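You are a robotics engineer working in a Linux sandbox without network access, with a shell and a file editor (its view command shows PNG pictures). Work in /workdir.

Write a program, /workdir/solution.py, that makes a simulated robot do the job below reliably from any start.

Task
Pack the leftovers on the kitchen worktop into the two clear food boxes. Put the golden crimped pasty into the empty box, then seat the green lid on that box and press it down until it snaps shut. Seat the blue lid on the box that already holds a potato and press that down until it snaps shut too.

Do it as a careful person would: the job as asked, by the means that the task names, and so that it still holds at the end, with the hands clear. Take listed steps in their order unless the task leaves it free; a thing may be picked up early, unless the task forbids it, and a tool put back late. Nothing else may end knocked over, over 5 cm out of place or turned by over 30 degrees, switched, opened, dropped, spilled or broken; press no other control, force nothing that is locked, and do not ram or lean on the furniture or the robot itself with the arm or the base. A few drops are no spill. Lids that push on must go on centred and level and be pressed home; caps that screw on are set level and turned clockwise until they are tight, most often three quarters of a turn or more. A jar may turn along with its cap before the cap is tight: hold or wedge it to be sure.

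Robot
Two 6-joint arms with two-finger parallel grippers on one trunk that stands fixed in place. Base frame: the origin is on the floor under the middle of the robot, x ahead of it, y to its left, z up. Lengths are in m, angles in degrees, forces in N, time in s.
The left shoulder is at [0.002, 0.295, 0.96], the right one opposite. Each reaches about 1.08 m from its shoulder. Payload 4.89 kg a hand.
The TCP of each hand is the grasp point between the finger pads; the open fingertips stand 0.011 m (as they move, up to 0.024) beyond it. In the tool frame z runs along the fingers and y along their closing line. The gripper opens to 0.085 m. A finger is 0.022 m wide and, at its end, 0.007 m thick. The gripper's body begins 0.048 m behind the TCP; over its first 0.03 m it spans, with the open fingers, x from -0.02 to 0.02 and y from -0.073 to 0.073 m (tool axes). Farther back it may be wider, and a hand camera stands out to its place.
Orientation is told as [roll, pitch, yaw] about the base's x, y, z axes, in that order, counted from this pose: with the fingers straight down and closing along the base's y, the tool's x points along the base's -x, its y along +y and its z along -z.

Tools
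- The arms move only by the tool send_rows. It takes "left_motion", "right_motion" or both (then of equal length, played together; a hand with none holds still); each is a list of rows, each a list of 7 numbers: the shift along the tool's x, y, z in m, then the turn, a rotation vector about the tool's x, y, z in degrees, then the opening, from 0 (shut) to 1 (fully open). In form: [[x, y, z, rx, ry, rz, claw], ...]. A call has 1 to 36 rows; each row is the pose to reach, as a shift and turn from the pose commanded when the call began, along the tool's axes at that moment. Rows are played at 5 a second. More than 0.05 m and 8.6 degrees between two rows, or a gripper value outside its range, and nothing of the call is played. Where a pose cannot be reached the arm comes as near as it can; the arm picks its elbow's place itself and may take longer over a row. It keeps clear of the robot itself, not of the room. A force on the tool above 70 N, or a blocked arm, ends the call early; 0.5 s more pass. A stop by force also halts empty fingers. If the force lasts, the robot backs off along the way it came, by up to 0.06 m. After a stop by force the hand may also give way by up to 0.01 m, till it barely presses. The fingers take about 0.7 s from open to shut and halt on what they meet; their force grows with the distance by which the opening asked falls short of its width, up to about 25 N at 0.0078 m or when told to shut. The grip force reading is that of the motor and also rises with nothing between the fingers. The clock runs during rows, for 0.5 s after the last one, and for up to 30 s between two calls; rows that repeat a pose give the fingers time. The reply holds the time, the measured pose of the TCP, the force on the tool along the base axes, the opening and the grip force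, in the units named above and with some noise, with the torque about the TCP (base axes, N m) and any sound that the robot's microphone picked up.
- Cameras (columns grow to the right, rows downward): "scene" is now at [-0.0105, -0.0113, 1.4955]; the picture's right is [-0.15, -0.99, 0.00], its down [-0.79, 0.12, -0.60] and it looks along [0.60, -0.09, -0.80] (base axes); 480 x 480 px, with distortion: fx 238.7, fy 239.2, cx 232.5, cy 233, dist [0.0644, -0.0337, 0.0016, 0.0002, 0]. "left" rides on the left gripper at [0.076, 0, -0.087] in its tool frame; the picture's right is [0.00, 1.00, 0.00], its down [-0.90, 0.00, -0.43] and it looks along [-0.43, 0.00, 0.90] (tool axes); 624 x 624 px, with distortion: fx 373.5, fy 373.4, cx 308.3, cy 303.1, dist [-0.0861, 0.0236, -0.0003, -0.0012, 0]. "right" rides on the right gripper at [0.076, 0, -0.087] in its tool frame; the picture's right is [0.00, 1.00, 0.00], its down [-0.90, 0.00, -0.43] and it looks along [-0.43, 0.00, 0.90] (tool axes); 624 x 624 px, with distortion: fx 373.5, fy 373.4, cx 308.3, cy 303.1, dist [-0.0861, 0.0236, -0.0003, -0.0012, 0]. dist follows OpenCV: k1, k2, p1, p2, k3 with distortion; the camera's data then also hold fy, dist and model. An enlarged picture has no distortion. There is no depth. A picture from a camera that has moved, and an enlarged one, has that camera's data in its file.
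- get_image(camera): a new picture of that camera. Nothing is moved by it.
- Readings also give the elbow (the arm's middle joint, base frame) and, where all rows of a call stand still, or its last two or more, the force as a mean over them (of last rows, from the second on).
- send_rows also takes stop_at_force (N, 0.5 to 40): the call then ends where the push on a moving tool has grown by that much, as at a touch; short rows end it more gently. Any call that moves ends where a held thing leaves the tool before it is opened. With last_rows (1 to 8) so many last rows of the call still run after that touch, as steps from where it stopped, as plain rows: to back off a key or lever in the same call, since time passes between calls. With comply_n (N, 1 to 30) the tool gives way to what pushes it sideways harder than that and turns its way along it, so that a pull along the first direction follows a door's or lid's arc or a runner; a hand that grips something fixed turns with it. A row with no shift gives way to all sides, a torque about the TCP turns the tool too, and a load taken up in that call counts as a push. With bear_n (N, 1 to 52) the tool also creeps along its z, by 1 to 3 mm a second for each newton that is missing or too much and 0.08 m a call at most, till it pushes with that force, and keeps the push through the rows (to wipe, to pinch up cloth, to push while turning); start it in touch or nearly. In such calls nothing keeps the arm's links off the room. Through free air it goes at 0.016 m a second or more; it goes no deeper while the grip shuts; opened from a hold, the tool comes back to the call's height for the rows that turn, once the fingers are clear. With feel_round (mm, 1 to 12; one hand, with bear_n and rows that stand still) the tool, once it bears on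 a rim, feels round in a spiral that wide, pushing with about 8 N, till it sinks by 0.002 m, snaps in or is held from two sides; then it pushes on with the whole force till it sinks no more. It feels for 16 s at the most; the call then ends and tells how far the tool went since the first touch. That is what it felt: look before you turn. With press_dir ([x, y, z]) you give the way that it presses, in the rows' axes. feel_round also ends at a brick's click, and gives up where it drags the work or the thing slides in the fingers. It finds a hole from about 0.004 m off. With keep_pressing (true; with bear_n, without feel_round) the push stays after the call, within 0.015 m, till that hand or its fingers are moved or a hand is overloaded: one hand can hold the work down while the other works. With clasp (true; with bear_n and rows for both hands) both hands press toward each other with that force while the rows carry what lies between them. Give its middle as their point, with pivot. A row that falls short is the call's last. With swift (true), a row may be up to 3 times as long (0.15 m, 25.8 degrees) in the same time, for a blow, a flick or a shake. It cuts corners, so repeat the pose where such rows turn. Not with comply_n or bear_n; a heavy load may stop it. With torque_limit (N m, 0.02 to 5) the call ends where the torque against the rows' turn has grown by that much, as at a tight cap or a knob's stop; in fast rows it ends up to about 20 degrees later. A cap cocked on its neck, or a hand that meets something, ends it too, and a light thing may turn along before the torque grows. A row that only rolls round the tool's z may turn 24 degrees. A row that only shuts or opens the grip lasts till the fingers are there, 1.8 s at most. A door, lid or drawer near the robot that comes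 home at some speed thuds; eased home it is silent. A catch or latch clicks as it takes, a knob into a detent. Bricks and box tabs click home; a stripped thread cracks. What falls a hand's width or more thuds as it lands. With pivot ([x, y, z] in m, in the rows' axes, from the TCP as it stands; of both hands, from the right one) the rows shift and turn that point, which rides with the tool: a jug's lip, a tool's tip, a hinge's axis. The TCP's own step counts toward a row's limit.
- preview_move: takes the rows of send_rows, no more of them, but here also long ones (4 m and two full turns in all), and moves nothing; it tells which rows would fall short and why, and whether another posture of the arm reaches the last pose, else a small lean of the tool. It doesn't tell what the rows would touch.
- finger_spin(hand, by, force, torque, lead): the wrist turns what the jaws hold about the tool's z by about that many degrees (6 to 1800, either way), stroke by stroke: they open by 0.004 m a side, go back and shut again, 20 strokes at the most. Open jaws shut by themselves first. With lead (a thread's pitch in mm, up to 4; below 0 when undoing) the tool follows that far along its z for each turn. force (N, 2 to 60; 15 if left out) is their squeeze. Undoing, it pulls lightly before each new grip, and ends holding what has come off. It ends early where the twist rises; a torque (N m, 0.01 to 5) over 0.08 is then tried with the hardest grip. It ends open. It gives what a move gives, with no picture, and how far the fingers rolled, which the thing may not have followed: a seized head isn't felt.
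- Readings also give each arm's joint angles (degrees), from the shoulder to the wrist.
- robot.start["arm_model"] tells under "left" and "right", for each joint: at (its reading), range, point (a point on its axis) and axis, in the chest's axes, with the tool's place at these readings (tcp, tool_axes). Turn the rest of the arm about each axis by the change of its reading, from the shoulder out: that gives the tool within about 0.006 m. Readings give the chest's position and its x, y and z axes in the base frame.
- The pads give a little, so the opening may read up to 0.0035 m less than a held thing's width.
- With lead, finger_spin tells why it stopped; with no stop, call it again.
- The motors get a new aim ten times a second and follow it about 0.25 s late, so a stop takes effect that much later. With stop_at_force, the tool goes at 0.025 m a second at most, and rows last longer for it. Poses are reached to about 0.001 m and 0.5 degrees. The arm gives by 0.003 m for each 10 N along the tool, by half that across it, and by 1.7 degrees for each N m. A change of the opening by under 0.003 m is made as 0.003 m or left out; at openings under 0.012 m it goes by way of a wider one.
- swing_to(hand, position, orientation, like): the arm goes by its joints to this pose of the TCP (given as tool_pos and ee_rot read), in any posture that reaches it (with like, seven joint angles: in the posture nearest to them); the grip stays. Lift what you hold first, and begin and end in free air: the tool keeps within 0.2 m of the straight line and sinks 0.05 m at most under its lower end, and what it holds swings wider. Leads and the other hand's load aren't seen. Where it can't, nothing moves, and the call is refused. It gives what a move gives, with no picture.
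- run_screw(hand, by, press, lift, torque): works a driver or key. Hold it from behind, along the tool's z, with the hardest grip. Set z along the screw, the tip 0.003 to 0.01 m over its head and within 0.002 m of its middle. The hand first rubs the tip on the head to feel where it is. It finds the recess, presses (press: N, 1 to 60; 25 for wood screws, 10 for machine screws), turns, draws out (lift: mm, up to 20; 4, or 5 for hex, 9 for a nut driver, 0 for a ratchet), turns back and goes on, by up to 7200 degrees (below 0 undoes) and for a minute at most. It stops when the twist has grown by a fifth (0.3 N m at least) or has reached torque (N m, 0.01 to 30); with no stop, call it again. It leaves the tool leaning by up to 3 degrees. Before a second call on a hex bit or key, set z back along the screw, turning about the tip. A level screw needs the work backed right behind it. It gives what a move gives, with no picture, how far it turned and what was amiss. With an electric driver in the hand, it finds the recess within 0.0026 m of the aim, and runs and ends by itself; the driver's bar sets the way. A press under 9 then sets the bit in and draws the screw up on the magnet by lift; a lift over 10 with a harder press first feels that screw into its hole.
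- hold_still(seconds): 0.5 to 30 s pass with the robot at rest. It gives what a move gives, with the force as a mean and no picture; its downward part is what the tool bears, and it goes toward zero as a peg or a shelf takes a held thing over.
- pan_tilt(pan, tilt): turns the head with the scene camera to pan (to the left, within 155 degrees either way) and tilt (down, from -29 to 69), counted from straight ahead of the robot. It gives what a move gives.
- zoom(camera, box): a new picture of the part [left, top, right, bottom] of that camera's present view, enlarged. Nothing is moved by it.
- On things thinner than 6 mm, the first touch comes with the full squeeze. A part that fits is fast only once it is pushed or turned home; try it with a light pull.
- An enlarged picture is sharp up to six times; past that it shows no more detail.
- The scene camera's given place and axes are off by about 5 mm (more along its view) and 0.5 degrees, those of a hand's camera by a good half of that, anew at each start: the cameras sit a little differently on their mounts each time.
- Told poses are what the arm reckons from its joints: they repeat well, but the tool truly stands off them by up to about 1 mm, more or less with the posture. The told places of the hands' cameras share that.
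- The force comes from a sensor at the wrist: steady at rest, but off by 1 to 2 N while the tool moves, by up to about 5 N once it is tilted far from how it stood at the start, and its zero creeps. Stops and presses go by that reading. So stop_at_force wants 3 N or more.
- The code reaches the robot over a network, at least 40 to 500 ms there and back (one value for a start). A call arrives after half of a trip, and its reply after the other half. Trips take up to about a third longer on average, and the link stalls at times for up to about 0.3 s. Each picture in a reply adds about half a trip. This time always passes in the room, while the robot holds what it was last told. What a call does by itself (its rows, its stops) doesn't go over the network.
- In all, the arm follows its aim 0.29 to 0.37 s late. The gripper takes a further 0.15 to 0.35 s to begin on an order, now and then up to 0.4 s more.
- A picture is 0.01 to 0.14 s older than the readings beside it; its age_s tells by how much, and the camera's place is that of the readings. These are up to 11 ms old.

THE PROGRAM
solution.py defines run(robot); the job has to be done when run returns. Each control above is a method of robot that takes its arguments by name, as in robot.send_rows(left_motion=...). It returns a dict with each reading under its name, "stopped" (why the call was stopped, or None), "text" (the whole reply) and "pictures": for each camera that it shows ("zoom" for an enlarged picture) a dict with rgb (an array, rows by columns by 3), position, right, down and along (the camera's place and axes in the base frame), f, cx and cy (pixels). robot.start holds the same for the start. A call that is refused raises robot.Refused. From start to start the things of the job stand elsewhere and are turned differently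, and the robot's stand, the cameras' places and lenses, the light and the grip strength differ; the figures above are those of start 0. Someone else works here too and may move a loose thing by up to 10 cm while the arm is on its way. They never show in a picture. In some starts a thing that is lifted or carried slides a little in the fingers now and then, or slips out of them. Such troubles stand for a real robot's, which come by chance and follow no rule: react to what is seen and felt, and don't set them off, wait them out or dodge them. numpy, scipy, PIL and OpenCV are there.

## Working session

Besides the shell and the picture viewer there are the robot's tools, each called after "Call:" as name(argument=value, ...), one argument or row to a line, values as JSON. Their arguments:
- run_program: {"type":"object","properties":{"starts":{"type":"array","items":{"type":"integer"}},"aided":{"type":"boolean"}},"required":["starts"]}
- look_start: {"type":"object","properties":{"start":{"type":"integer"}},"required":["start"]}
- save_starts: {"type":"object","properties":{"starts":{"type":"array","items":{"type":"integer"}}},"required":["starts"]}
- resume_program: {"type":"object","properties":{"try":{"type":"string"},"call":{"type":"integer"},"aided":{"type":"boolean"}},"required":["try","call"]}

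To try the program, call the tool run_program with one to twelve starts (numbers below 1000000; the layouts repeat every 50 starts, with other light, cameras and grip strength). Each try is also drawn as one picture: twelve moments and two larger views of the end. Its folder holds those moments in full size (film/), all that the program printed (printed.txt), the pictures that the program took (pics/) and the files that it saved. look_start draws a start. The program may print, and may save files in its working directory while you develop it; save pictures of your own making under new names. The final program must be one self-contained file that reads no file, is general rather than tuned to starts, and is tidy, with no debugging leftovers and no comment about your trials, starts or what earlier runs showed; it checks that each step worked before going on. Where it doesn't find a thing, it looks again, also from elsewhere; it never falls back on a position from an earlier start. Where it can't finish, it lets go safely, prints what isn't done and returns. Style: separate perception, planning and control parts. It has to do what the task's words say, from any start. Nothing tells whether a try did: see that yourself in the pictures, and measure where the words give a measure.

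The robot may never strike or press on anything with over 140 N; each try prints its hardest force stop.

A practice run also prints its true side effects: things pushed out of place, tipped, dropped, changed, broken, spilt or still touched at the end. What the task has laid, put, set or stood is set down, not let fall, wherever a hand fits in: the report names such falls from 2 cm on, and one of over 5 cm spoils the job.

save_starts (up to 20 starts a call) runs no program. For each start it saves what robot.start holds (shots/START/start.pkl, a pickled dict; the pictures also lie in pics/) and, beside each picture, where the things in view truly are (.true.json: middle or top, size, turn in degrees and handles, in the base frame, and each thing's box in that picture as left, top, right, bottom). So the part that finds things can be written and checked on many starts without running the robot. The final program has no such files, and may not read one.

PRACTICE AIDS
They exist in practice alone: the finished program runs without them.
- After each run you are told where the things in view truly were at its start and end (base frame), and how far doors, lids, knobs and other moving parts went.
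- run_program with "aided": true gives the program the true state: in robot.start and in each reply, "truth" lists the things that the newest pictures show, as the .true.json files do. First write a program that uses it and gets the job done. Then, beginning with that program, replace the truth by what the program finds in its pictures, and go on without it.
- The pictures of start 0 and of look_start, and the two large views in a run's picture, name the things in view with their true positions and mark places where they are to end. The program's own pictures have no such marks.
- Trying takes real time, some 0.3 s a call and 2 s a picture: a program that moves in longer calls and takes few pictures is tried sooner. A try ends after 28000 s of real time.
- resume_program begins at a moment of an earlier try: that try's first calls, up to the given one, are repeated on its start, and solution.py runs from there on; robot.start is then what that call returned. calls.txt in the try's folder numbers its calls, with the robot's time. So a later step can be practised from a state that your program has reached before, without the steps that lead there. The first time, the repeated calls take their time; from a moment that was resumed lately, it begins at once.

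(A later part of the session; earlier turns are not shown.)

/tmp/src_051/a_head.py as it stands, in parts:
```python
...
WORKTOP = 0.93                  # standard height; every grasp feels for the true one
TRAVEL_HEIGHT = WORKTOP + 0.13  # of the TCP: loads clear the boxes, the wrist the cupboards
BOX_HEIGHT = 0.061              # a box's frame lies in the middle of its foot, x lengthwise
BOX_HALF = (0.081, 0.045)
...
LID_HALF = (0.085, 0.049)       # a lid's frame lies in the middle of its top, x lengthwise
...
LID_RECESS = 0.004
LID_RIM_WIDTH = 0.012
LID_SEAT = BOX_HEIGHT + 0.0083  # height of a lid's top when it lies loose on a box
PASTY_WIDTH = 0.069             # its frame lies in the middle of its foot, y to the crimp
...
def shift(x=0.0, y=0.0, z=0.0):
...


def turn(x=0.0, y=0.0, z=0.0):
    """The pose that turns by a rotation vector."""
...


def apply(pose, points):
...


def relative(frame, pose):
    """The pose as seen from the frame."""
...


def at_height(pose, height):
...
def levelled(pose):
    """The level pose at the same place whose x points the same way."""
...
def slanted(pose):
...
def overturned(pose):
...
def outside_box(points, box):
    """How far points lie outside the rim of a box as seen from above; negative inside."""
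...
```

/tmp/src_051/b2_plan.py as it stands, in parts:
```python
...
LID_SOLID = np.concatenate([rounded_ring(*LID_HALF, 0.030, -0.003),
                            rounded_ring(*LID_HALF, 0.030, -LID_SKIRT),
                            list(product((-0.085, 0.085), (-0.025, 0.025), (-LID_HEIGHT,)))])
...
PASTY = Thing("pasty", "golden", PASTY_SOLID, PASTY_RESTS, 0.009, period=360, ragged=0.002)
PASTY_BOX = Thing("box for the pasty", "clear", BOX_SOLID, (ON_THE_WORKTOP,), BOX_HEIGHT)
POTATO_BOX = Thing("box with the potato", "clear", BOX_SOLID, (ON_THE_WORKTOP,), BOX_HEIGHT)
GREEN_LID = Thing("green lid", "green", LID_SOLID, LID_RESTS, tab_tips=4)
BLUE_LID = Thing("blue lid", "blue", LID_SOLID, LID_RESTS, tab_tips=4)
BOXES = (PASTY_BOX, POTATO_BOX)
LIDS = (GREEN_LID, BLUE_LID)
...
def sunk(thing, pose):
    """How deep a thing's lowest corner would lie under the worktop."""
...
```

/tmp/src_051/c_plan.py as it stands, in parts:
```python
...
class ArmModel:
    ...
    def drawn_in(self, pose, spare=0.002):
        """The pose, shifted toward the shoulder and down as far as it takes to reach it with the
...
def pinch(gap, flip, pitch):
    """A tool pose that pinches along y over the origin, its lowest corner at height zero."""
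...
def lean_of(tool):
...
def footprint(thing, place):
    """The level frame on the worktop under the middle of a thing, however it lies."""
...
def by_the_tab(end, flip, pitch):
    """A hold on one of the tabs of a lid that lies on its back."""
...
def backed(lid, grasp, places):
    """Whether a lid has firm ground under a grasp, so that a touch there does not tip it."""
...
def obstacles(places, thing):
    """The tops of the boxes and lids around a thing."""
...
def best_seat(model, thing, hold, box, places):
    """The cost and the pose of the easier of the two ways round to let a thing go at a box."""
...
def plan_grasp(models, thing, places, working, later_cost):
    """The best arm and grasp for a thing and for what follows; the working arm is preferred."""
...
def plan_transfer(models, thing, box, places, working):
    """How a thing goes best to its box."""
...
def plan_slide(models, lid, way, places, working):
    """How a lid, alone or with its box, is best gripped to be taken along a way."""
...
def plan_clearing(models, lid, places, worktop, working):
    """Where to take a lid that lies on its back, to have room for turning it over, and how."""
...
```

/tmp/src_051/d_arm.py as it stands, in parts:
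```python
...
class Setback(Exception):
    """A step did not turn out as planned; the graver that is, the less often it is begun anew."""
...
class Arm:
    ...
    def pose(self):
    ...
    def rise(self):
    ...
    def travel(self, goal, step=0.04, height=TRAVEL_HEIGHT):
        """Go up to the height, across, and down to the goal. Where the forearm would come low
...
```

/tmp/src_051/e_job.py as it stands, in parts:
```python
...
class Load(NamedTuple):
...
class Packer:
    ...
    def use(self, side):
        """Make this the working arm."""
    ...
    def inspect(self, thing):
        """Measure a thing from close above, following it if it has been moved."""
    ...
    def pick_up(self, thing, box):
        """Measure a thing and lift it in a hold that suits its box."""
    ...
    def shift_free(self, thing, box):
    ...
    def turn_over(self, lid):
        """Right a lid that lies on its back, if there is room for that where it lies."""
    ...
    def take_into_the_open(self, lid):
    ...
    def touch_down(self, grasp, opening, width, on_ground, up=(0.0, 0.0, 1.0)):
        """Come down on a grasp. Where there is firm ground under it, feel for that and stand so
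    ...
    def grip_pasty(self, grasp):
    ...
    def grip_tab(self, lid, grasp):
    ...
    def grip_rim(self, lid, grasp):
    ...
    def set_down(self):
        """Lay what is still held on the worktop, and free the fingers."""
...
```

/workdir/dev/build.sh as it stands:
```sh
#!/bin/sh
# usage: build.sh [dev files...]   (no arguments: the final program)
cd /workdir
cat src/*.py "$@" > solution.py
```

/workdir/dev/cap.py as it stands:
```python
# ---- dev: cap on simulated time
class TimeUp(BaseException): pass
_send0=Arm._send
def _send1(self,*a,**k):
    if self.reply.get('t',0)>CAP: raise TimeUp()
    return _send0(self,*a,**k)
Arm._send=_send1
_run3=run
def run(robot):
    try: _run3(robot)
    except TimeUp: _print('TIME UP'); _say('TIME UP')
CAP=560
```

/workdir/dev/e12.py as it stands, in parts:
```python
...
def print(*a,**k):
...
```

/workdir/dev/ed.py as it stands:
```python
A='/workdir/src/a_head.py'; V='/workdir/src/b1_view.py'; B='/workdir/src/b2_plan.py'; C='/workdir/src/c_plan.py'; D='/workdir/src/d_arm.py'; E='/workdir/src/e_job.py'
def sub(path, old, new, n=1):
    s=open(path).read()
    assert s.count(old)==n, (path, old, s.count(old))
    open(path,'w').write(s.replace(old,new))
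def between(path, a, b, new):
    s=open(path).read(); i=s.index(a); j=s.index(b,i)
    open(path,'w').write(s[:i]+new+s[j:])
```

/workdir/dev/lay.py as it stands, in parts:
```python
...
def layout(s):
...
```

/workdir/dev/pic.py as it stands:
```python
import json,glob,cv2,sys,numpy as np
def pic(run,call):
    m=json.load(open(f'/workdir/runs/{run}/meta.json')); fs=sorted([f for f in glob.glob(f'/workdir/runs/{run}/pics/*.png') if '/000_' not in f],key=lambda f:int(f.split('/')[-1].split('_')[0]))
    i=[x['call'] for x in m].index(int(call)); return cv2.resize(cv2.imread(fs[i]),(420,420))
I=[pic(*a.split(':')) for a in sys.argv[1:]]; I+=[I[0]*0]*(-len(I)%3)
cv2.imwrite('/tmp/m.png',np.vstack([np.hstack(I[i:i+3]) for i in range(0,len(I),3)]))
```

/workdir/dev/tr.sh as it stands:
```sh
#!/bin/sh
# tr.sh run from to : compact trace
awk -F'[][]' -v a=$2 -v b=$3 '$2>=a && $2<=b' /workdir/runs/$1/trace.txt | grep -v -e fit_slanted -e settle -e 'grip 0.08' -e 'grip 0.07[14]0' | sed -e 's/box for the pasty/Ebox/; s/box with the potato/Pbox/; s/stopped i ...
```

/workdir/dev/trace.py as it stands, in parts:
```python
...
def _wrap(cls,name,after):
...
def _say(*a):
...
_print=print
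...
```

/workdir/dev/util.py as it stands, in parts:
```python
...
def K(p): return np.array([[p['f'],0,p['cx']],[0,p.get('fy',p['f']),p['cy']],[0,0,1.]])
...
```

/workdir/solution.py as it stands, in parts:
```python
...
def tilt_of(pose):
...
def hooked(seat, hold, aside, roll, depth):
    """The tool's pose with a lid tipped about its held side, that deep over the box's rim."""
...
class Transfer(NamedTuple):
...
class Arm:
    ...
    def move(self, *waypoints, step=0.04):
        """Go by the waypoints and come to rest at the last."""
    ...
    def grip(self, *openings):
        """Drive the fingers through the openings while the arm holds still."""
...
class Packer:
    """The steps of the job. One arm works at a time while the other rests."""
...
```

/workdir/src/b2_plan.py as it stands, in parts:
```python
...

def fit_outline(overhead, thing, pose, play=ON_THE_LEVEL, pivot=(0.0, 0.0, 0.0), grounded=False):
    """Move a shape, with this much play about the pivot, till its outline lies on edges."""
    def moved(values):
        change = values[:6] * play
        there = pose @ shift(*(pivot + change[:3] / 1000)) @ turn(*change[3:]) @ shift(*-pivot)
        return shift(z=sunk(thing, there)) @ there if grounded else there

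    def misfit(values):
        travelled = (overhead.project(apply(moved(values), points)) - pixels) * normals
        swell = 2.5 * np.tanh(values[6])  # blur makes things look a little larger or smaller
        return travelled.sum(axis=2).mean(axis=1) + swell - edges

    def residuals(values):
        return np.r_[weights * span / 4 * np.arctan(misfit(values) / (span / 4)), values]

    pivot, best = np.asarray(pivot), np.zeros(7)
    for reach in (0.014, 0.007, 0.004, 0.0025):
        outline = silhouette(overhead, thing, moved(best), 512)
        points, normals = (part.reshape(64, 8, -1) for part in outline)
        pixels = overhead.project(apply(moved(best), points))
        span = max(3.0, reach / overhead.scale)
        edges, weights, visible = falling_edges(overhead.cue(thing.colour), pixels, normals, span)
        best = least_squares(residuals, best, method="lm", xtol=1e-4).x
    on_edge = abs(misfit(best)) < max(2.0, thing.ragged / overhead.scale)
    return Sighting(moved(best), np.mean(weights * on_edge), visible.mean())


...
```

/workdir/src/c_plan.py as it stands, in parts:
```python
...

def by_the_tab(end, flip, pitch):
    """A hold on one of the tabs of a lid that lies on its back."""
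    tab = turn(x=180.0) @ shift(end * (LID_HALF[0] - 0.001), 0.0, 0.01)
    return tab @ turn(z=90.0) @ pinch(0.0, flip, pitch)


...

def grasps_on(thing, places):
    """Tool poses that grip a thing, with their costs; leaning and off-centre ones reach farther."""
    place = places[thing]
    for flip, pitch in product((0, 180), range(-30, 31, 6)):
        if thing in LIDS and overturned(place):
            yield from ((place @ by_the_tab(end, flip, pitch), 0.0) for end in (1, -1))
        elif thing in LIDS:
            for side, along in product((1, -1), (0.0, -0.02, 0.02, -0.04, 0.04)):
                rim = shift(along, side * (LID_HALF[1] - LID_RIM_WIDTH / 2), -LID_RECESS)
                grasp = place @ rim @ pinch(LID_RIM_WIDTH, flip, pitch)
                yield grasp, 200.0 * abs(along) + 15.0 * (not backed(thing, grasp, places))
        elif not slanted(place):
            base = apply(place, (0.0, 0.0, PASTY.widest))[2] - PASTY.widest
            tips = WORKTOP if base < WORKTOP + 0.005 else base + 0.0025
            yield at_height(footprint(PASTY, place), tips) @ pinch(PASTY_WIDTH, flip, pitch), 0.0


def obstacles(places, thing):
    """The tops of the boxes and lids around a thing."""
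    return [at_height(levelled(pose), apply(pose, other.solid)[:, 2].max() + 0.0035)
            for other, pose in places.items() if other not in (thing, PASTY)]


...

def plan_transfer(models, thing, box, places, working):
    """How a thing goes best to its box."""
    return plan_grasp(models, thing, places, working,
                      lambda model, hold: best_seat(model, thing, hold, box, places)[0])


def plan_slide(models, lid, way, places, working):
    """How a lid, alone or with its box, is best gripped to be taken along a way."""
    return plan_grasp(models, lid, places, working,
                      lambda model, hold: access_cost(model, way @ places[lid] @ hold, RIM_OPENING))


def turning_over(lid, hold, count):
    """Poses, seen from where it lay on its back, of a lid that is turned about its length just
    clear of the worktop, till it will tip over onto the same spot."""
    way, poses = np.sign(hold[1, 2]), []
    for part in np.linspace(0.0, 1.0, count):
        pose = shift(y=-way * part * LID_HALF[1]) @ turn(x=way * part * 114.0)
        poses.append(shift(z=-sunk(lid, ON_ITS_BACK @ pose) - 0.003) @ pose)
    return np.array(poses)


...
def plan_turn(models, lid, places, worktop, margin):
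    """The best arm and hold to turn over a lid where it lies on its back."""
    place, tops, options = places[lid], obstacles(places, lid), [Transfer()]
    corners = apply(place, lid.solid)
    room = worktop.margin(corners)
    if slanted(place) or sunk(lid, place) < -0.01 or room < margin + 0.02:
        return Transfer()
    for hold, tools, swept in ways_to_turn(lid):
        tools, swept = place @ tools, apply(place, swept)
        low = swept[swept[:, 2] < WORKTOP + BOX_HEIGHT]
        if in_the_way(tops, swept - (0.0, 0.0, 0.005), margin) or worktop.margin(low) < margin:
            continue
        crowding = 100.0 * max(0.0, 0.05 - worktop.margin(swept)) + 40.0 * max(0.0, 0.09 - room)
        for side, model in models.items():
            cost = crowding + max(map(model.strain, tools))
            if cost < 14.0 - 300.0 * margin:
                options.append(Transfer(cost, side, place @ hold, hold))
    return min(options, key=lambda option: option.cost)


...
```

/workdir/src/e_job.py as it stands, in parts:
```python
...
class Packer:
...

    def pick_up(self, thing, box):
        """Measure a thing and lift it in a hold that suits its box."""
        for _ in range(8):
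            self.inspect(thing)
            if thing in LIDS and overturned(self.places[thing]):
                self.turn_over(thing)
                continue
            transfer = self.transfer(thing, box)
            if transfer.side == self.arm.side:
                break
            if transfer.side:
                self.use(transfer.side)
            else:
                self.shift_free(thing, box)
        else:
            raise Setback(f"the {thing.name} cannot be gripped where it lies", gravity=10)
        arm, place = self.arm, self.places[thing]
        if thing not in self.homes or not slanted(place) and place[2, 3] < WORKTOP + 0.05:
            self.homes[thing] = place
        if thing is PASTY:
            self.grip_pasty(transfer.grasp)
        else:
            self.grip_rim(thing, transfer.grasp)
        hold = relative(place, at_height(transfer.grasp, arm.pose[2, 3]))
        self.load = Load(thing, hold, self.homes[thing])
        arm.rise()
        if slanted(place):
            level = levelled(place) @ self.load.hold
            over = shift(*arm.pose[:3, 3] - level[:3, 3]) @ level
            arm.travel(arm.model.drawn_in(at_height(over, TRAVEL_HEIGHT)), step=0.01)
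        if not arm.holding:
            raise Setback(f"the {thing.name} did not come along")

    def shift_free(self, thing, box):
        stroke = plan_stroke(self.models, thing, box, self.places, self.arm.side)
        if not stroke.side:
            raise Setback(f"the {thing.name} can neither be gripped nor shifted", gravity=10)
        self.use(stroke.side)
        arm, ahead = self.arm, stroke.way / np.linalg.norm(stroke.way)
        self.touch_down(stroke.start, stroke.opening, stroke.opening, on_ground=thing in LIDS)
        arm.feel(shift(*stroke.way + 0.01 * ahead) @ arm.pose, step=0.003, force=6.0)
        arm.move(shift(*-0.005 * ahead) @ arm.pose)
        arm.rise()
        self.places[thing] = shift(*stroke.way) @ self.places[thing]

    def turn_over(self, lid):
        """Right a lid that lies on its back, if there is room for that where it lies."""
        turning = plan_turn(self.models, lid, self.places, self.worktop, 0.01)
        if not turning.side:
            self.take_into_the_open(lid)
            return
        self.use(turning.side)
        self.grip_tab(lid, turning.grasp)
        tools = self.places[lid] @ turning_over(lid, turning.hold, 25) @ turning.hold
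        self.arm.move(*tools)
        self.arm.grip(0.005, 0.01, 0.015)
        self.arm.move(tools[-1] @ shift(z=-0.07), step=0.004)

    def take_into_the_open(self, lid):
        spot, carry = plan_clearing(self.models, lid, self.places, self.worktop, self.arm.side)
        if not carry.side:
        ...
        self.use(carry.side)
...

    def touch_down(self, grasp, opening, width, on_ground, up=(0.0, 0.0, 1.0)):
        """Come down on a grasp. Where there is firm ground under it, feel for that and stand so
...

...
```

```bash
cd /workdir; dev/tr.sh 050_start20 60 135; cat dev/load.py; cat dev/t27.py
```

```text
[60] DONE set_down left lean 0
[63] see blue lid 0.88/1.00 [0.5001 0.1752 1.0090 y88.5 t14.7] TRUE [0.503, 0.174, 1.001] y-92.0 t15
[65] feel False [0.  0.6 0.2] z 1.0629 gap 0.0304 g 0.1
[67] feel True [-0.8 -0.   5.4] z 1.0362 gap 0.0299 g 0.1
[71] grip 0.0000 z 1.0376 gap 0.0000 g 22.8
[71] PRINT Setback: the fingers missed the lid's rim
[72] grip 0.0120 z 1.0377 gap 0.0121 g 0.1
[72] DONE set_down left lean 15
[75] see blue lid 0.86/1.00 [0.5026 0.1760 1.0097 y88.0 t14.2] TRUE [0.506, 0.175, 1.001] y-93.0 t14
[77] feel False [-0.   0.4 -0.1] z 1.0630 gap 0.0296 g 0.1
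[79] feel True [-1.3 -0.3  4.9] z 1.0360 gap 0.0296 g 0.2
[83] grip 0.0000 z 1.0368 gap 0.0000 g 17.5
[83] PRINT Setback: the fingers missed the lid's rim
[84] grip 0.0120 z 1.0368 gap 0.0121 g 0.1
[84] DONE set_down left lean 14
[87] see blue lid 0.86/1.00 [0.5092 0.1808 1.0066 y86.3 t11.8] TRUE [0.511, 0.179, 1.0] y-94.0 t10
[89] feel False [-1.2  0.5  0.3] z 1.0587 gap 0.0299 g 0.0
[91] feel True [-0.6  1.4  8.2] z 1.0343 gap 0.0299 g 0.1
[95] grip 0.0000 z 1.0355 gap 0.0121 g 27.8
[97] DONE pick_up left lean 6
[99] grip 0.0241 z 1.0422 gap 0.0240 g 0.1
[99] DROP offset 0.016 up 0.020
[99] PRINT Setback: practice drop
[100] grip 0.0360 z 1.0422 gap 0.0360 g 0.0
[100] DONE set_down left lean 6
[103] see blue lid 0.89/1.00 [0.5386 0.1689 1.0022 y91.5 t11.2] TRUE [0.537, 0.169, 0.995] y91.0 t12
[105] feel False [ 0.   0.8 -0.5] z 1.0544 gap 0.0296 g 0.1
[107] feel True [ 2.1 -0.   8.7] z 1.0312 gap 0.0296 g 0.0
[109] grip 0.0000 z 1.0324 gap 0.0121 g 17.0
[111] DONE pick_up left lean 0
[113] grip 0.0241 z 1.0416 gap 0.0245 g 0.0
[113] DROP offset 0.041 up 0.020
[113] PRINT Setback: practice drop
[114] grip 0.0365 z 1.0415 gap 0.0364 g 0.0
[114] DONE set_down left lean 0
[117] see blue lid 0.84/1.00 [0.5867 0.1696 0.9780 y92.0 t47.3] TRUE [0.58, 0.17, 0.972] y92.0 t48
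[119] feel False [-0.3 -0.4  0.2] z 1.0410 gap 0.0304 g 0.1
[120] feel False [-0.3  0.5 -0.3] z 1.0232 gap 0.0304 g 0.0
[124] grip 0.0000 z 1.0241 gap 0.0121 g 17.4
[125] PRINT   [125] STOP  5 (left hand): the held thing left the tool
[125] PRINT Setback:  5 (left hand): the held thing left the tool
[126] grip 0.0168 z 1.0444 gap 0.0168 g 0.0
[126] DONE set_down left lean 47
[129] see blue lid 0.97/1.00 [0.5856 0.1696 0.9781 y91.8 t47.4] TRUE [0.579, 0.17, 0.972] y92.0 t48
[131] feel False [ 0.1 -0.5 -0.4] z 1.0023 gap 0.0000 g 23.1
[133] feel True [ 0.6 -0.4 31.7] z 1.0014 gap 0.0000 g 20.1
[133] PRINT Setback: the fingers did not come down where they should
[134] grip 0.0120 z 1.0017 gap 0.0116 g 0.1
[135] DONE set_down left lean 0
import sys,json,glob,os,pickle
import numpy as np, cv2
sys.path.insert(0,'/workdir/dev')
from util import load_pic
from montage import montage
np.set_printoptions(precision=2,suppress=True,linewidth=160)
for f in sorted(glob.glob('/workdir/src/[a-c]*.py')): exec(compile(open(f).read(),f,'exec'))
def true_pose(t):
    z={'pasty':t['centre'][2]-0.0175,'food box':0.93,'lid':t['centre'][2]+0.0085}[t['name']]
    return shift(t['centre'][0],t['centre'][1],z)@turn(z=t['yaw'])
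def run_pics(d):
    M=json.load(open(d+'/meta.json')); F=[f for f in sorted(glob.glob(d+'/pics/*.png'),key=lambda f:int(os.path.basename(f).split('_')[0])) if not os.path.basename(f).startswith('000')]
    assert len(M)==len(F),(d,len(M),len(F))
    for m,f in zip(M,F): m['file']=f
    return M
def err(p,t,period=180):
    r=relative(t,p); return '(%5.1f %5.1f %5.1f)'%(r[0,3]*1e3,r[1,3]*1e3,(yaw_of(r)+period/2)%period-period/2)
def draw(o,items,im=None):
    im=np.clip(o.rgb*170,0,255).astype(np.uint8).copy() if im is None else im
    for kind,pose in items:
        px=o.project(apply(pose,silhouette(o,kind,pose,100)[0]))
        for u,v in px: cv2.circle(im,(int(round(u)),int(round(v))),1,(255,0,0),-1)
    return im
def tool_of(m):
    r=m['reading']; c=m['cam']; p=shift(*r[c+'_tool_pos']); p[:3,:3]=Rotation.from_euler('xyz',r[c+'_ee_rot'],degrees=True).as_matrix(); return p@FINGERS_DOWN, r[c+'_finger_gap']
def mounts(M):
    return {c:mount_correction([View.of(load_pic(m['file'])) for m in [m for m in M if m['kind']==c][:4]]) for c in('left','right') if any(m['kind']==c for m in M)}
def rel(a,b):
    r=relative(a,b); return '(%.1f %.1f %.1f mm; %.1f %.1f %.1f deg)'%(*(r[:3,3]*1e3),*rotation_vector(r))
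def grid(ims,n,out='view/m.png'):
    ims=list(ims); ims+=[ims[0]*0]*(-len(ims)%n); cv2.imwrite(out,np.vstack([np.hstack(ims[i:i+n]) for i in range(0,len(ims),n)])[:,:,::-1])
from load import *
import re,time
for run,hi in [a.split(':') for a in sys.argv[1:]]:
    d='/workdir/runs/'+run; M=run_pics(d); mt=mounts(M); by={m['call']:m for m in M}
    for l in open(d+'/trace.txt'):
        g=re.match(r'\[(\d+)\] see (\w+) lid (\S+) \[(\S+) (\S+) (\S+) y(\S+) t(\S+)\] (.*)',l)
        if not g or int(g[1])>int(hi): continue
        m=by[int(g[1])]
        if m['kind']=='zoom': continue
        th=GREEN_LID if g[2]=='green' else BLUE_LID; tool,gap=tool_of(m)
        v=View.of(load_pic(m['file']),mt[m['cam']])
        for b in apply(tool,finger_solids(gap)): v.hide(b)
        o=Overhead([v],[float(g[i]) for i in(4,5,6)],.18,.0005); t=time.time()
        S=[best_of(search(o,th,r)) for r in th.rests]; r=recognise(o,th,th.rests,{}) if best_of(S).agreement<.85 else best_of(S)
        print(run,g[1],g[2],' '.join('%.2f/%.2f'%(s.support,s.visible) for s in S),g[3],'%.2f'%r.support,np.round(apply(r.pose,(0,0,-.0085))*1e3,1),'t%.1f'%tilt_of(r.pose),g[9][:45],'%.1fs'%(time.time()-t))
```

```bash
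cd /workdir; python3 dev/pic.py 050_start20:63 050_start20:117 050_start20:129
```

```text
(no output)
```

View /tmp/m.png

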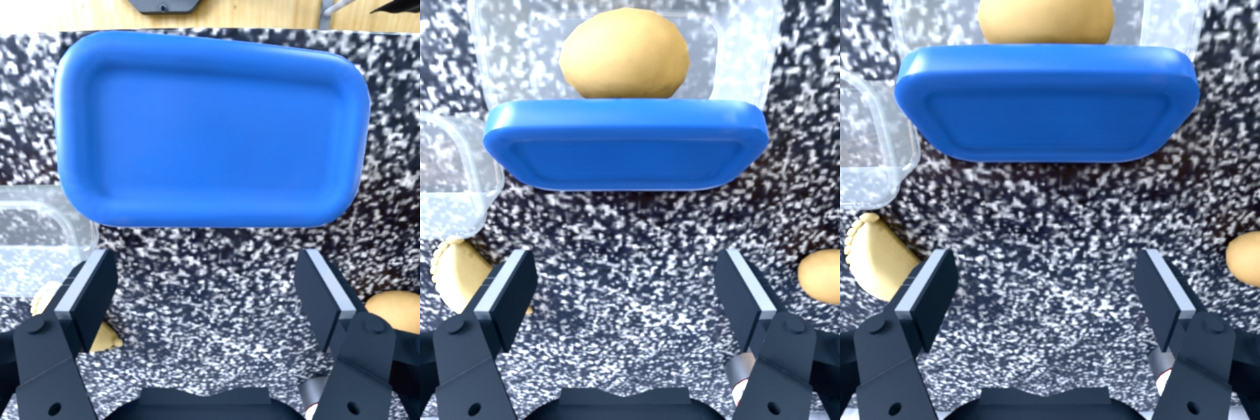

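```bash
cd /workdir/dev; cat > t32.py <<'EOF'
from lay import *
import collections
def leaning(box,side,ang,lengthwise):
    # lid leaning on the box's side
    F=box@turn(z=side); half=BOX_HALF[1] if side%180==0 else BOX_HALF[0]
    L=turn(x=-ang)@turn(z=90*lengthwise)     # low toward +y of F
    c=apply(L,LID_SOLID); L=shift(z=-c[:,2].min())@L
    # underside plane (z=-0.017) passes through the rim
    n=L[:3,2]; p=apply(L,(0,0,-0.015)); y=p[1]-(BOX_HEIGHT-p[2])*n[2]/n[1]
    return F@shift(y=half-y)@L
if __name__=='__main__':
  N=collections.Counter(); K=collections.Counter(); S=collections.Counter()
  for s in range(35):
    ms,P,R,st=layout(s)
    if len(P)<5: continue
    for lid,box in zip(LIDS,BOXES):
        Q=dict(P); Q[PASTY]=P[PASTY_BOX]
        if lid is BLUE_LID: Q[GREEN_LID]=P[PASTY_BOX]@shift(z=LID_SEAT)
        for side in (0,90,180,270):
            for ang,lw in ((38,0),(48,0),(65,0),(22,1)):
                p=leaning(P[box],side,ang,lw)
                if relative(R,p)[0,3]<-.06: continue
                other=POTATO_BOX if box is PASTY_BOX else PASTY_BOX
                if outside_box(apply(p,LID_SOLID),P[other]).min()<0: continue
                Q[lid]=p; t=plan_transfer(ms,lid,box,Q,'left'); key=(lid.colour,ang,lw); N[key]+=1; K[key]+=np.isfinite(t.cost)
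                if np.isinf(t.cost) and 'plan_laying' in globals(): S[key]+=np.isfinite(plan_laying(ms,lid,P[lid],Q,'left')[1].cost)
  for k in N: print(k,N[k],K[k],S[k])
EOF
time python3 t32.py
```

```text
('green', 38, 0) 125 117 0
('green', 48, 0) 128 116 0
('green', 65, 0) 130 108 0
('green', 22, 1) 126 125 0
('blue', 38, 0) 91 89 0
('blue', 48, 0) 94 92 0
('blue', 65, 0) 99 94 0
('blue', 22, 1) 92 90 0
real	2m45.861s
user	2m43.829s
sys	0m0.205s
```

```bash
cd /workdir/dev; python3 - <<'EOF'
from ed import *
between(C,'def grasps_on(','def obstacles(','''def rim_spots():
    """Frames at the foot of a lid's rim, y across it, with the costs of holding it there."""
    length, width = np.subtract(LID_HALF, LID_RIM_WIDTH / 2)
    for side in (1, -1):
        yield shift(side * length, 0.0, -LID_RECESS) @ turn(z=90.0), 10.0
        for along in (0.0, -0.02, 0.02, -0.04, 0.04):
            yield shift(along, side * width, -LID_RECESS), 200.0 * abs(along)


def grasps_on(thing, places):
    """Tool poses that grip a thing, with their costs; leaning or off-centre, they reach farther."""
    place = places[thing]
    for flip, pitch in product((0, 180), range(-30, 31, 6)):
        if thing in LIDS and overturned(place):
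            yield from ((place @ by_the_tab(end, flip, pitch), 0.0) for end in (1, -1))
        elif thing in LIDS:
            for spot, cost in rim_spots():
                grasp = place @ spot @ pinch(LID_RIM_WIDTH, flip, pitch)
                yield grasp, cost + 15.0 * (not backed(thing, grasp, places))
        elif not slanted(place):
            base = apply(place, (0.0, 0.0, PASTY.widest))[2] - PASTY.widest
            tips = WORKTOP if base < WORKTOP + 0.005 else base + 0.0025
            yield at_height(footprint(PASTY, place), tips) @ pinch(PASTY_WIDTH, flip, pitch), 0.0


''')
between(C,'def plan_transfer(','def plan_slide(','''def plan_transfer(models, thing, box, places, working):
    """How a thing goes best to its box; it has to be gripped crosswise for that."""
    def seating_cost(model, hold):
        return best_seat(model, thing, hold, box, places)[0] if abs(hold[1, 1]) > 0.7 else np.inf

    return plan_grasp(models, thing, places, working, seating_cost)


''')
sub(C,'def turning_over(','''def plan_laying(models, lid, home, places, working):
    """Which way round to lay a lid that leans or lies on something back at its home, and how."""
    back = np.linalg.inv(places[lid])
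    options = [(spot, plan_slide(models, lid, spot @ back, places, working))
               for spot in (home, home @ turn(z=180.0))]
    return min(options, key=lambda option: option[1].cost)


def turning_over(''')
EOF
time python3 t32.py
```

```text
('green', 38, 0) 125 117 4
('green', 48, 0) 128 116 5
('green', 65, 0) 130 108 6
('green', 22, 1) 126 125 1
('blue', 38, 0) 91 89 0
('blue', 48, 0) 94 92 0
('blue', 65, 0) 99 94 3
('blue', 22, 1) 92 90 0
real	3m15.272s
user	3m12.064s
sys	0m0.220s
```

```bash
cd /workdir/dev; cat > t33.py <<'EOF'
from t32 import *
ms,P,R,st=layout(20)
P[BLUE_LID],home=shift(.5856,.1696,.9781)@turn(z=91.8)@turn(x=47.4),P[BLUE_LID]
print(P[BLUE_LID][:3,2])
t=plan_transfer(ms,BLUE_LID,POTATO_BOX,P,'left'); print(t.cost)
sp,t=plan_laying(ms,BLUE_LID,home,P,'left'); print(t.cost,t.side,lean_of(t.grasp),t.hold[:3,3]*1e3)
for s in range(35):
    ms,P,R,st=layout(s)
    if len(P)<5: continue
    for lid,box in zip(LIDS,BOXES):
        Q=dict(P); Q[PASTY]=P[PASTY_BOX]
        if lid is BLUE_LID: Q[GREEN_LID]=P[PASTY_BOX]@shift(z=LID_SEAT)
        for side in (0,90,180,270):
            for ang,lw in ((48,0),):
                p=leaning(P[box],side,ang,lw)
                if relative(R,p)[0,3]<-.06: continue
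                other=POTATO_BOX if box is PASTY_BOX else PASTY_BOX
                if outside_box(apply(p,LID_SOLID),P[other]).min()<0: continue
                Q[lid]=p; t=plan_transfer(ms,lid,box,Q,'left')
                if t.cost>45: 
                    k=plan_laying(ms,lid,P[lid],Q,'left')[1]
                    print(s,lid.colour,side,p[:3,3],p[:3,2],'%.0f %.0f'%(t.cost,k.cost))
EOF
python3 t33.py
```

```text
[0.74 0.02 0.68]
inf
57.1968570814397 left 47.39999999999999 [79.  0. 21.]
0 green 270 [ 0.57 -0.24  0.98] [-0.05 -0.74  0.67] 53 41
1 green 180 [ 0.75 -0.07  0.98] [ 0.69 -0.27  0.67] 47 39
1 blue 90 [0.48 0.25 0.98] [-0.04  0.74  0.67] 52 39
2 blue 90 [0.52 0.26 0.98] [0.03 0.74 0.67] 53 39
3 green 270 [ 0.8  -0.16  0.98] [ 0.66 -0.35  0.67] 49 39
3 blue 90 [0.52 0.3  0.98] [-0.04  0.74  0.67] 69 49
4 green 90 [ 0.84 -0.02  0.98] [ 0.71 -0.23  0.67] inf inf
4 blue 90 [0.51 0.22 0.98] [0.04 0.74 0.67] 46 38
5 green 0 [ 0.6  -0.26  0.98] [-0.22 -0.71  0.67] 50 39
5 green 90 [ 0.73 -0.22  0.98] [ 0.71 -0.22  0.67] 45 37
5 blue 90 [0.46 0.26 0.98] [0.01 0.74 0.67] 60 39
6 green 0 [ 0.85 -0.04  0.98] [0.74 0.06 0.67] inf inf
6 green 180 [ 0.7  -0.06  0.98] [-0.74 -0.06  0.67] 47 33
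6 blue 90 [0.51 0.28 0.98] [0.01 0.74 0.67] 62 42
7 green 270 [ 0.78 -0.03  0.98] [0.74 0.08 0.67] inf inf
7 blue 90 [0.44 0.25 0.98] [0.   0.74 0.67] 53 39
8 green 90 [ 0.6  -0.2   0.98] [-0.74  0.09  0.67] 46 33
8 green 180 [ 0.7  -0.29  0.98] [-0.09 -0.74  0.67] 59 44
8 green 270 [ 0.82 -0.23  0.98] [ 0.74 -0.09  0.67] inf 70
9 blue 90 [0.5  0.23 0.98] [-0.01  0.74  0.67] 51 39
10 green 0 [ 0.84 -0.08  0.98] [0.67 0.31 0.67] inf inf
10 green 180 [ 0.71 -0.15  0.98] [-0.67 -0.31  0.67] 46 29
10 blue 90 [0.51 0.25 0.98] [-0.05  0.74  0.67] 56 39
11 green 0 [ 0.69 -0.22  0.98] [-0.06 -0.74  0.67] 46 35
11 green 90 [ 0.81 -0.15  0.98] [ 0.74 -0.06  0.67] inf inf
11 green 270 [ 0.59 -0.13  0.98] [-0.74  0.06  0.67] 45 33
11 blue 90 [0.5  0.25 0.98] [0.03 0.74 0.67] 57 39
12 green 0 [ 0.79 -0.15  0.98] [0.38 0.64 0.67] 49 32
12 green 180 [ 0.71 -0.28  0.98] [-0.38 -0.64  0.67] 54 41
12 green 270 [ 0.84 -0.27  0.98] [ 0.64 -0.38  0.67] 63 42
12 blue 90 [0.54 0.21 0.98] [0.04 0.74 0.67] 47 36
13 green 0 [ 0.93 -0.13  0.98] [ 0.55 -0.5   0.67] 60 52
13 blue 0 [1.   0.05 0.98] [ 0.55 -0.5   0.67] inf inf
13 blue 90 [1.02 0.18 0.98] [0.5  0.55 0.67] inf inf
14 green 90 [ 0.66 -0.3   0.98] [ 0.14 -0.73  0.67] 57 41
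14 green 180 [ 0.71 -0.18  0.98] [0.73 0.14 0.67] inf 42
14 blue 90 [0.46 0.24 0.98] [0.03 0.74 0.67] 55 39
15 green 0 [ 0.79 -0.17  0.98] [0.38 0.64 0.67] 48 34
15 green 180 [ 0.71 -0.3   0.98] [-0.38 -0.64  0.67] 59 42
15 green 270 [ 0.85 -0.3   0.98] [ 0.64 -0.38  0.67] 74 49
16 blue 90 [0.45 0.28 0.98] [0.01 0.74 0.67] 66 44
17 green 0 [ 0.7  -0.13  0.98] [0.73 0.15 0.67] 52 41
17 green 270 [ 0.65 -0.25  0.98] [ 0.15 -0.73  0.67] 49 39
17 blue 90 [0.46 0.28 0.98] [-0.03  0.74  0.67] 67 45
18 green 0 [ 0.66 -0.25  0.98] [-0.67 -0.31  0.67] 47 29
18 green 90 [ 0.77 -0.32  0.98] [ 0.31 -0.67  0.67] 54 41
18 green 180 [ 0.8  -0.18  0.98] [0.67 0.31 0.67] inf inf
18 blue 90 [0.5  0.22 0.98] [0.08 0.74 0.67] 50 38
19 blue 90 [0.5  0.25 0.98] [0.01 0.74 0.67] 54 39
20 green 0 [ 0.67 -0.01  0.98] [0.74 0.03 0.67] 47 39
20 blue 90 [0.52 0.28 0.98] [-0.03  0.74  0.67] 61 44
21 green 270 [0.75 0.14 0.98] [ 0.63 -0.39  0.67] 57 39
21 blue 90 [0.46 0.27 0.98] [-0.06  0.74  0.67] 56 42
22 green 90 [ 0.58 -0.29  0.98] [-0.37 -0.64  0.67] 49 36
22 blue 90 [0.5  0.21 0.98] [0.09 0.74 0.67] 46 36
23 green 90 [ 0.6  -0.26  0.98] [-0.25 -0.7   0.67] 51 38
23 blue 90 [0.5  0.24 0.98] [0.08 0.74 0.67] 52 39
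24 green 270 [ 0.84 -0.21  0.98] [ 0.62 -0.4   0.67] 52 43
27 green 270 [ 0.82 -0.04  0.98] [0.74 0.03 0.67] inf inf
27 blue 90 [0.5  0.32 0.98] [-0.05  0.74  0.67] 73 54
28 green 180 [ 0.66 -0.24  0.98] [ 0.15 -0.73  0.67] 46 38
28 green 270 [ 0.75 -0.14  0.98] [0.73 0.15 0.67] inf 42
29 green 180 [ 0.75 -0.1   0.98] [0.74 0.08 0.67] inf 51
30 green 90 [ 0.81 -0.15  0.98] [ 0.69 -0.28  0.67] 53 42
30 blue 90 [0.51 0.28 0.98] [-0.03  0.74  0.67] 65 44
31 green 180 [ 0.59 -0.22  0.98] [ 0.01 -0.74  0.67] 47 39
31 green 270 [ 0.7  -0.14  0.98] [0.74 0.01 0.67] 49 41
32 blue 90 [0.45 0.27 0.98] [-0.01  0.74  0.67] 62 44
33 blue 90 [0.47 0.29 0.98] [-0.04  0.74  0.67] 65 48
34 green 0 [0.75 0.08 0.98] [0.74 0.   0.67] inf 41
```

```bash
cd /workdir/dev; python3 - <<'EOF'
from ed import *
between(E,'    def pick_up(','    def shift_free(','''    def pick_up(self, thing, box):
        """Measure a thing and lift it in a hold that suits its box."""
        for _ in range(8):
            self.inspect(thing)
            place, transfer = self.places[thing], self.transfer(thing, box)
            if thing not in self.homes or lies_flat(thing, place):
                self.homes[thing] = at_height(levelled(place), 0.0) @ thing.rests[0]
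            if transfer.side == self.arm.side:
                self.lift(thing, transfer.grasp, self.homes[thing] if thing in LIDS else place)
                return
            if transfer.side:
                self.use(transfer.side)
            elif thing in LIDS and overturned(place):
                self.turn_over(thing)
            elif thing in LIDS and not lies_flat(thing, place):
                self.move_lid(thing, *plan_laying(self.models, thing, self.homes[thing],
                                                  self.places, self.arm.side))
            else:
                self.shift_free(thing, box)
        raise Setback(f"the {thing.name} cannot be gripped where it lies", gravity=10)

    def lift(self, thing, grasp, refuge):
        """Grip a thing, raise it, and bring it level if it lay aslant."""
        arm, place = self.arm, self.places[thing]
        if thing is PASTY:
            self.grip_pasty(grasp)
        elif overturned(place):
            self.grip_tab(thing, grasp)
        else:
            self.grip_rim(thing, grasp)
        self.load = Load(thing, relative(place, at_height(grasp, arm.pose[2, 3])), refuge)
        arm.rise()
        if slanted(place):
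            level = levelled(place) @ turn(x=180.0 * overturned(place)) @ self.load.hold
            over = shift(*arm.pose[:3, 3] - level[:3, 3]) @ level
            arm.travel(arm.model.drawn_in(at_height(over, TRAVEL_HEIGHT)), step=0.01)
        if not arm.holding:
            raise Setback(f"the {thing.name} did not come along")

    def move_lid(self, lid, spot, carry):
        """Lay a lid down at a spot where it is easier to handle."""
        if not carry.side:
            raise Setback(f"the {lid.name} cannot be moved from where it lies", gravity=10)
        self.use(carry.side)
        self.lift(lid, carry.grasp, spot)
        self.set_down()

''')
sub(E,'''            self.take_into_the_open(lid)
''','''            self.move_lid(lid, *plan_clearing(self.models, lid, self.places, self.worktop,
                                              self.arm.side))
''')
between(E,'    def take_into_the_open(','    def touch_down(','')
sub(B,'def fit_outline(','''def lies_flat(thing, pose):
    """Whether a thing lies level on the worktop itself, either way up."""
    return not slanted(pose) and sunk(thing, pose) > -0.01


def fit_outline(''')
sub(C,'if slanted(place) or sunk(lid, place) < -0.01 or room < margin + 0.02:','if not lies_flat(lid, place) or room < margin + 0.02:')
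EOF
grep -n "homes" ../src/*.py
```

```text
../src/e_job.py:61:        self.homes = {}
../src/e_job.py:129:        if thing in BOXES and (thing not in self.homes or apart(place, self.places[thing]) > 0.042):
../src/e_job.py:130:            self.homes[thing] = place
../src/e_job.py:183:            if thing not in self.homes or lies_flat(thing, place):
../src/e_job.py:184:                self.homes[thing] = at_height(levelled(place), 0.0) @ thing.rests[0]
../src/e_job.py:186:                self.lift(thing, transfer.grasp, self.homes[thing] if thing in LIDS else place)
../src/e_job.py:193:                self.move_lid(thing, *plan_laying(self.models, thing, self.homes[thing],
../src/e_job.py:413:            place, home = self.places[box], self.homes[box]
```

```bash
cd /workdir/dev; python3 - <<'EOF'
from ed import *
sub(E,"self.homes[thing] = at_height(levelled(place), 0.0) @ thing.rests[0]\n","self.homes[thing] = place\n            home = laid_flat(thing, place, self.homes[thing])\n")
sub(E,"self.homes[thing] if thing in LIDS else place)","home)")
sub(E,'''*plan_laying(self.models, thing, self.homes[thing],
                                                  self.places, self.arm.side))''','''*plan_laying(self.models, thing, home, self.places, self.arm.side))''')
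sub(E,"levelled(place) @ turn(x=180.0 * overturned(place)) @ self.load.hold","laid_flat(thing, place, place) @ self.load.hold")
sub(C,'def by_the_tab(','''def laid_flat(thing, place, spot):
    """The pose of a thing that is laid on the worktop at a spot, with the same side up."""
    pose = levelled(spot) @ turn(x=180.0 * overturned(place))
    return shift(z=sunk(thing, pose)) @ pose


def by_the_tab(''')
EOF
cat e8.py; ls
```

```text
# ---- dev: practise recovery by opening the fingers on the way
DROPS={'golden':3,'green':2,'blue':2}
_travel=Arm.travel; _bring=Packer.bring_over
def bring(self,box):
    arm,load=self.arm,self.load; c=load.thing.colour
    if LEFT[c]>0:
        LEFT[c]-=1
        cost,seat=best_seat(arm.model,load.thing,load.hold,box,self.places)
        peek=arm.model.drawn_in(peek_pose(load.thing,seat,load.hold))
        way=arm.model.path(arm.model.drawn_in(at_height(arm.pose,peek[2,3])),peek,.005)
        if c!='golden': way+=arm.model.path(peek,hooked(seat,load.hold,.008,0,-.022),.005)
        d=np.array([outside_box((p@np.linalg.inv(load.hold))[None,:3,3],self.places[box])[0] for p in way])
        ok=np.where((d<.045)&((d>-.02)|(c!='golden')))[0]
        k=RNG.choice(ok); p=arm.model.drawn_in(way[k])
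        arm.travel(p,step=.02,height=peek[2,3])
        arm.grip(arm.gap+.012)
        _say('DROP',c,'edge distance %.3f'%d[k])
        raise Setback('practice drop')
    return _bring(self,box)
Packer.bring_over=bring
_run2=run
def print(*a,**k):
    if 'file' in k: _print(*a,**k)
    else:
        _say('PRINT',*a)
        if a[0]=='Not done:': _print(*a)
def run(robot):
    global LEFT,RNG
    LEFT=dict(DROPS); RNG=np.random.default_rng(int(robot.start['pictures']['scene']['rgb'].sum()))
    _run2(robot)
base.py
build.sh
calib.pkl
cap.py
e1.py
e10.py
e11.py
e12.py
e2.py
e3.py
e4.py
e5.py
e6.py
e7.py
e8.py
e9.py
ed.py
grips.py
inhand.pkl
lay.py
load.py
montage.py
pic.py
rec.py
resume.py
sum.sh
t1.py
t10.py
t11.py
t12.py
t13.py
t14.py
t15.py
t16.py
t17.py
t18.py
t2.py
t20.py
t21.py
t22.py
t23.py
t24.py
t25.py
t26.py
t27.py
t28.py
t29.py
t3.py
t30.py
t31.py
t32.py
t33.py
t4.py
t5.py
t6.py
t7.py
t8.py
t9.py
tr.sh
trace.py
util.py
```

```bash
cd /workdir; cat > dev/e13.py <<'EOF'
# ---- dev: blue lid only, practice drops at the hook poses and leaning; laying flat by the end rim
_bring=Packer.bring_over; _close=Packer.close_box; _back=Packer.put_back; _tr=Packer.transfer; _spots=rim_spots
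Packer.pack_pasty=lambda s:None
Packer.close_box=lambda s,l,b:_close(s,l,b) if l is BLUE_LID else None
Packer.put_back=lambda s,l,b:_back(s,l,b) if l is BLUE_LID else None
def bring(self,box):
    arm,load=self.arm,self.load
    if TODO:
        k=TODO.pop(0)
        seat=_bring(self,box)
        if k=='h1': arm.move(hooked(seat,load.hold,.011,0,-.022),step=.015)
        elif k=='h2': arm.move(hooked(seat,load.hold,.008,0,-.022),hooked(seat,load.hold,.008,9,-.012),step=.015)
        else: arm.move(shift(x=k,z=.02)@seat@load.hold,step=.015)
        arm.grip(arm.gap+.012)
        _say('DROP',k)
        raise Setback('practice drop')
    return _bring(self,box)
Packer.bring_over=bring
Packer.transfer=lambda s,t,b:Transfer() if 25<tilt_of(s.places[t])<80 else _tr(s,t,b)
def rim_spots():
    for s,c in _spots(): yield s,(-40 if c==10 else c)
_wrap(Packer,'move_lid',lambda s,r,*a:_say('DONE move_lid',np.round(a[2].hold[:3,3]*1e3),'lean %.0f'%lean_of(a[2].grasp)))
_run2=run
def print(*a,**k):
    if 'file' in k: _print(*a,**k)
    else:
        _say('PRINT',*a)
        if a[0]=='Not done:' or 'leant' in str(a): _print(*a)
def run(robot):
    global TODO,RNG
    RNG=np.random.default_rng(int(robot.start['pictures']['scene']['rgb'].sum()))
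    TODO=[RNG.uniform(.036,.046),'h1','h2']
    _run2(robot)
EOF
dev/build.sh dev/rec.py dev/trace.py dev/e13.py dev/cap.py; sed -i 's/^CAP=560/CAP=400/' solution.py; python3 -c "import solution"
```

```text
(no output)
```

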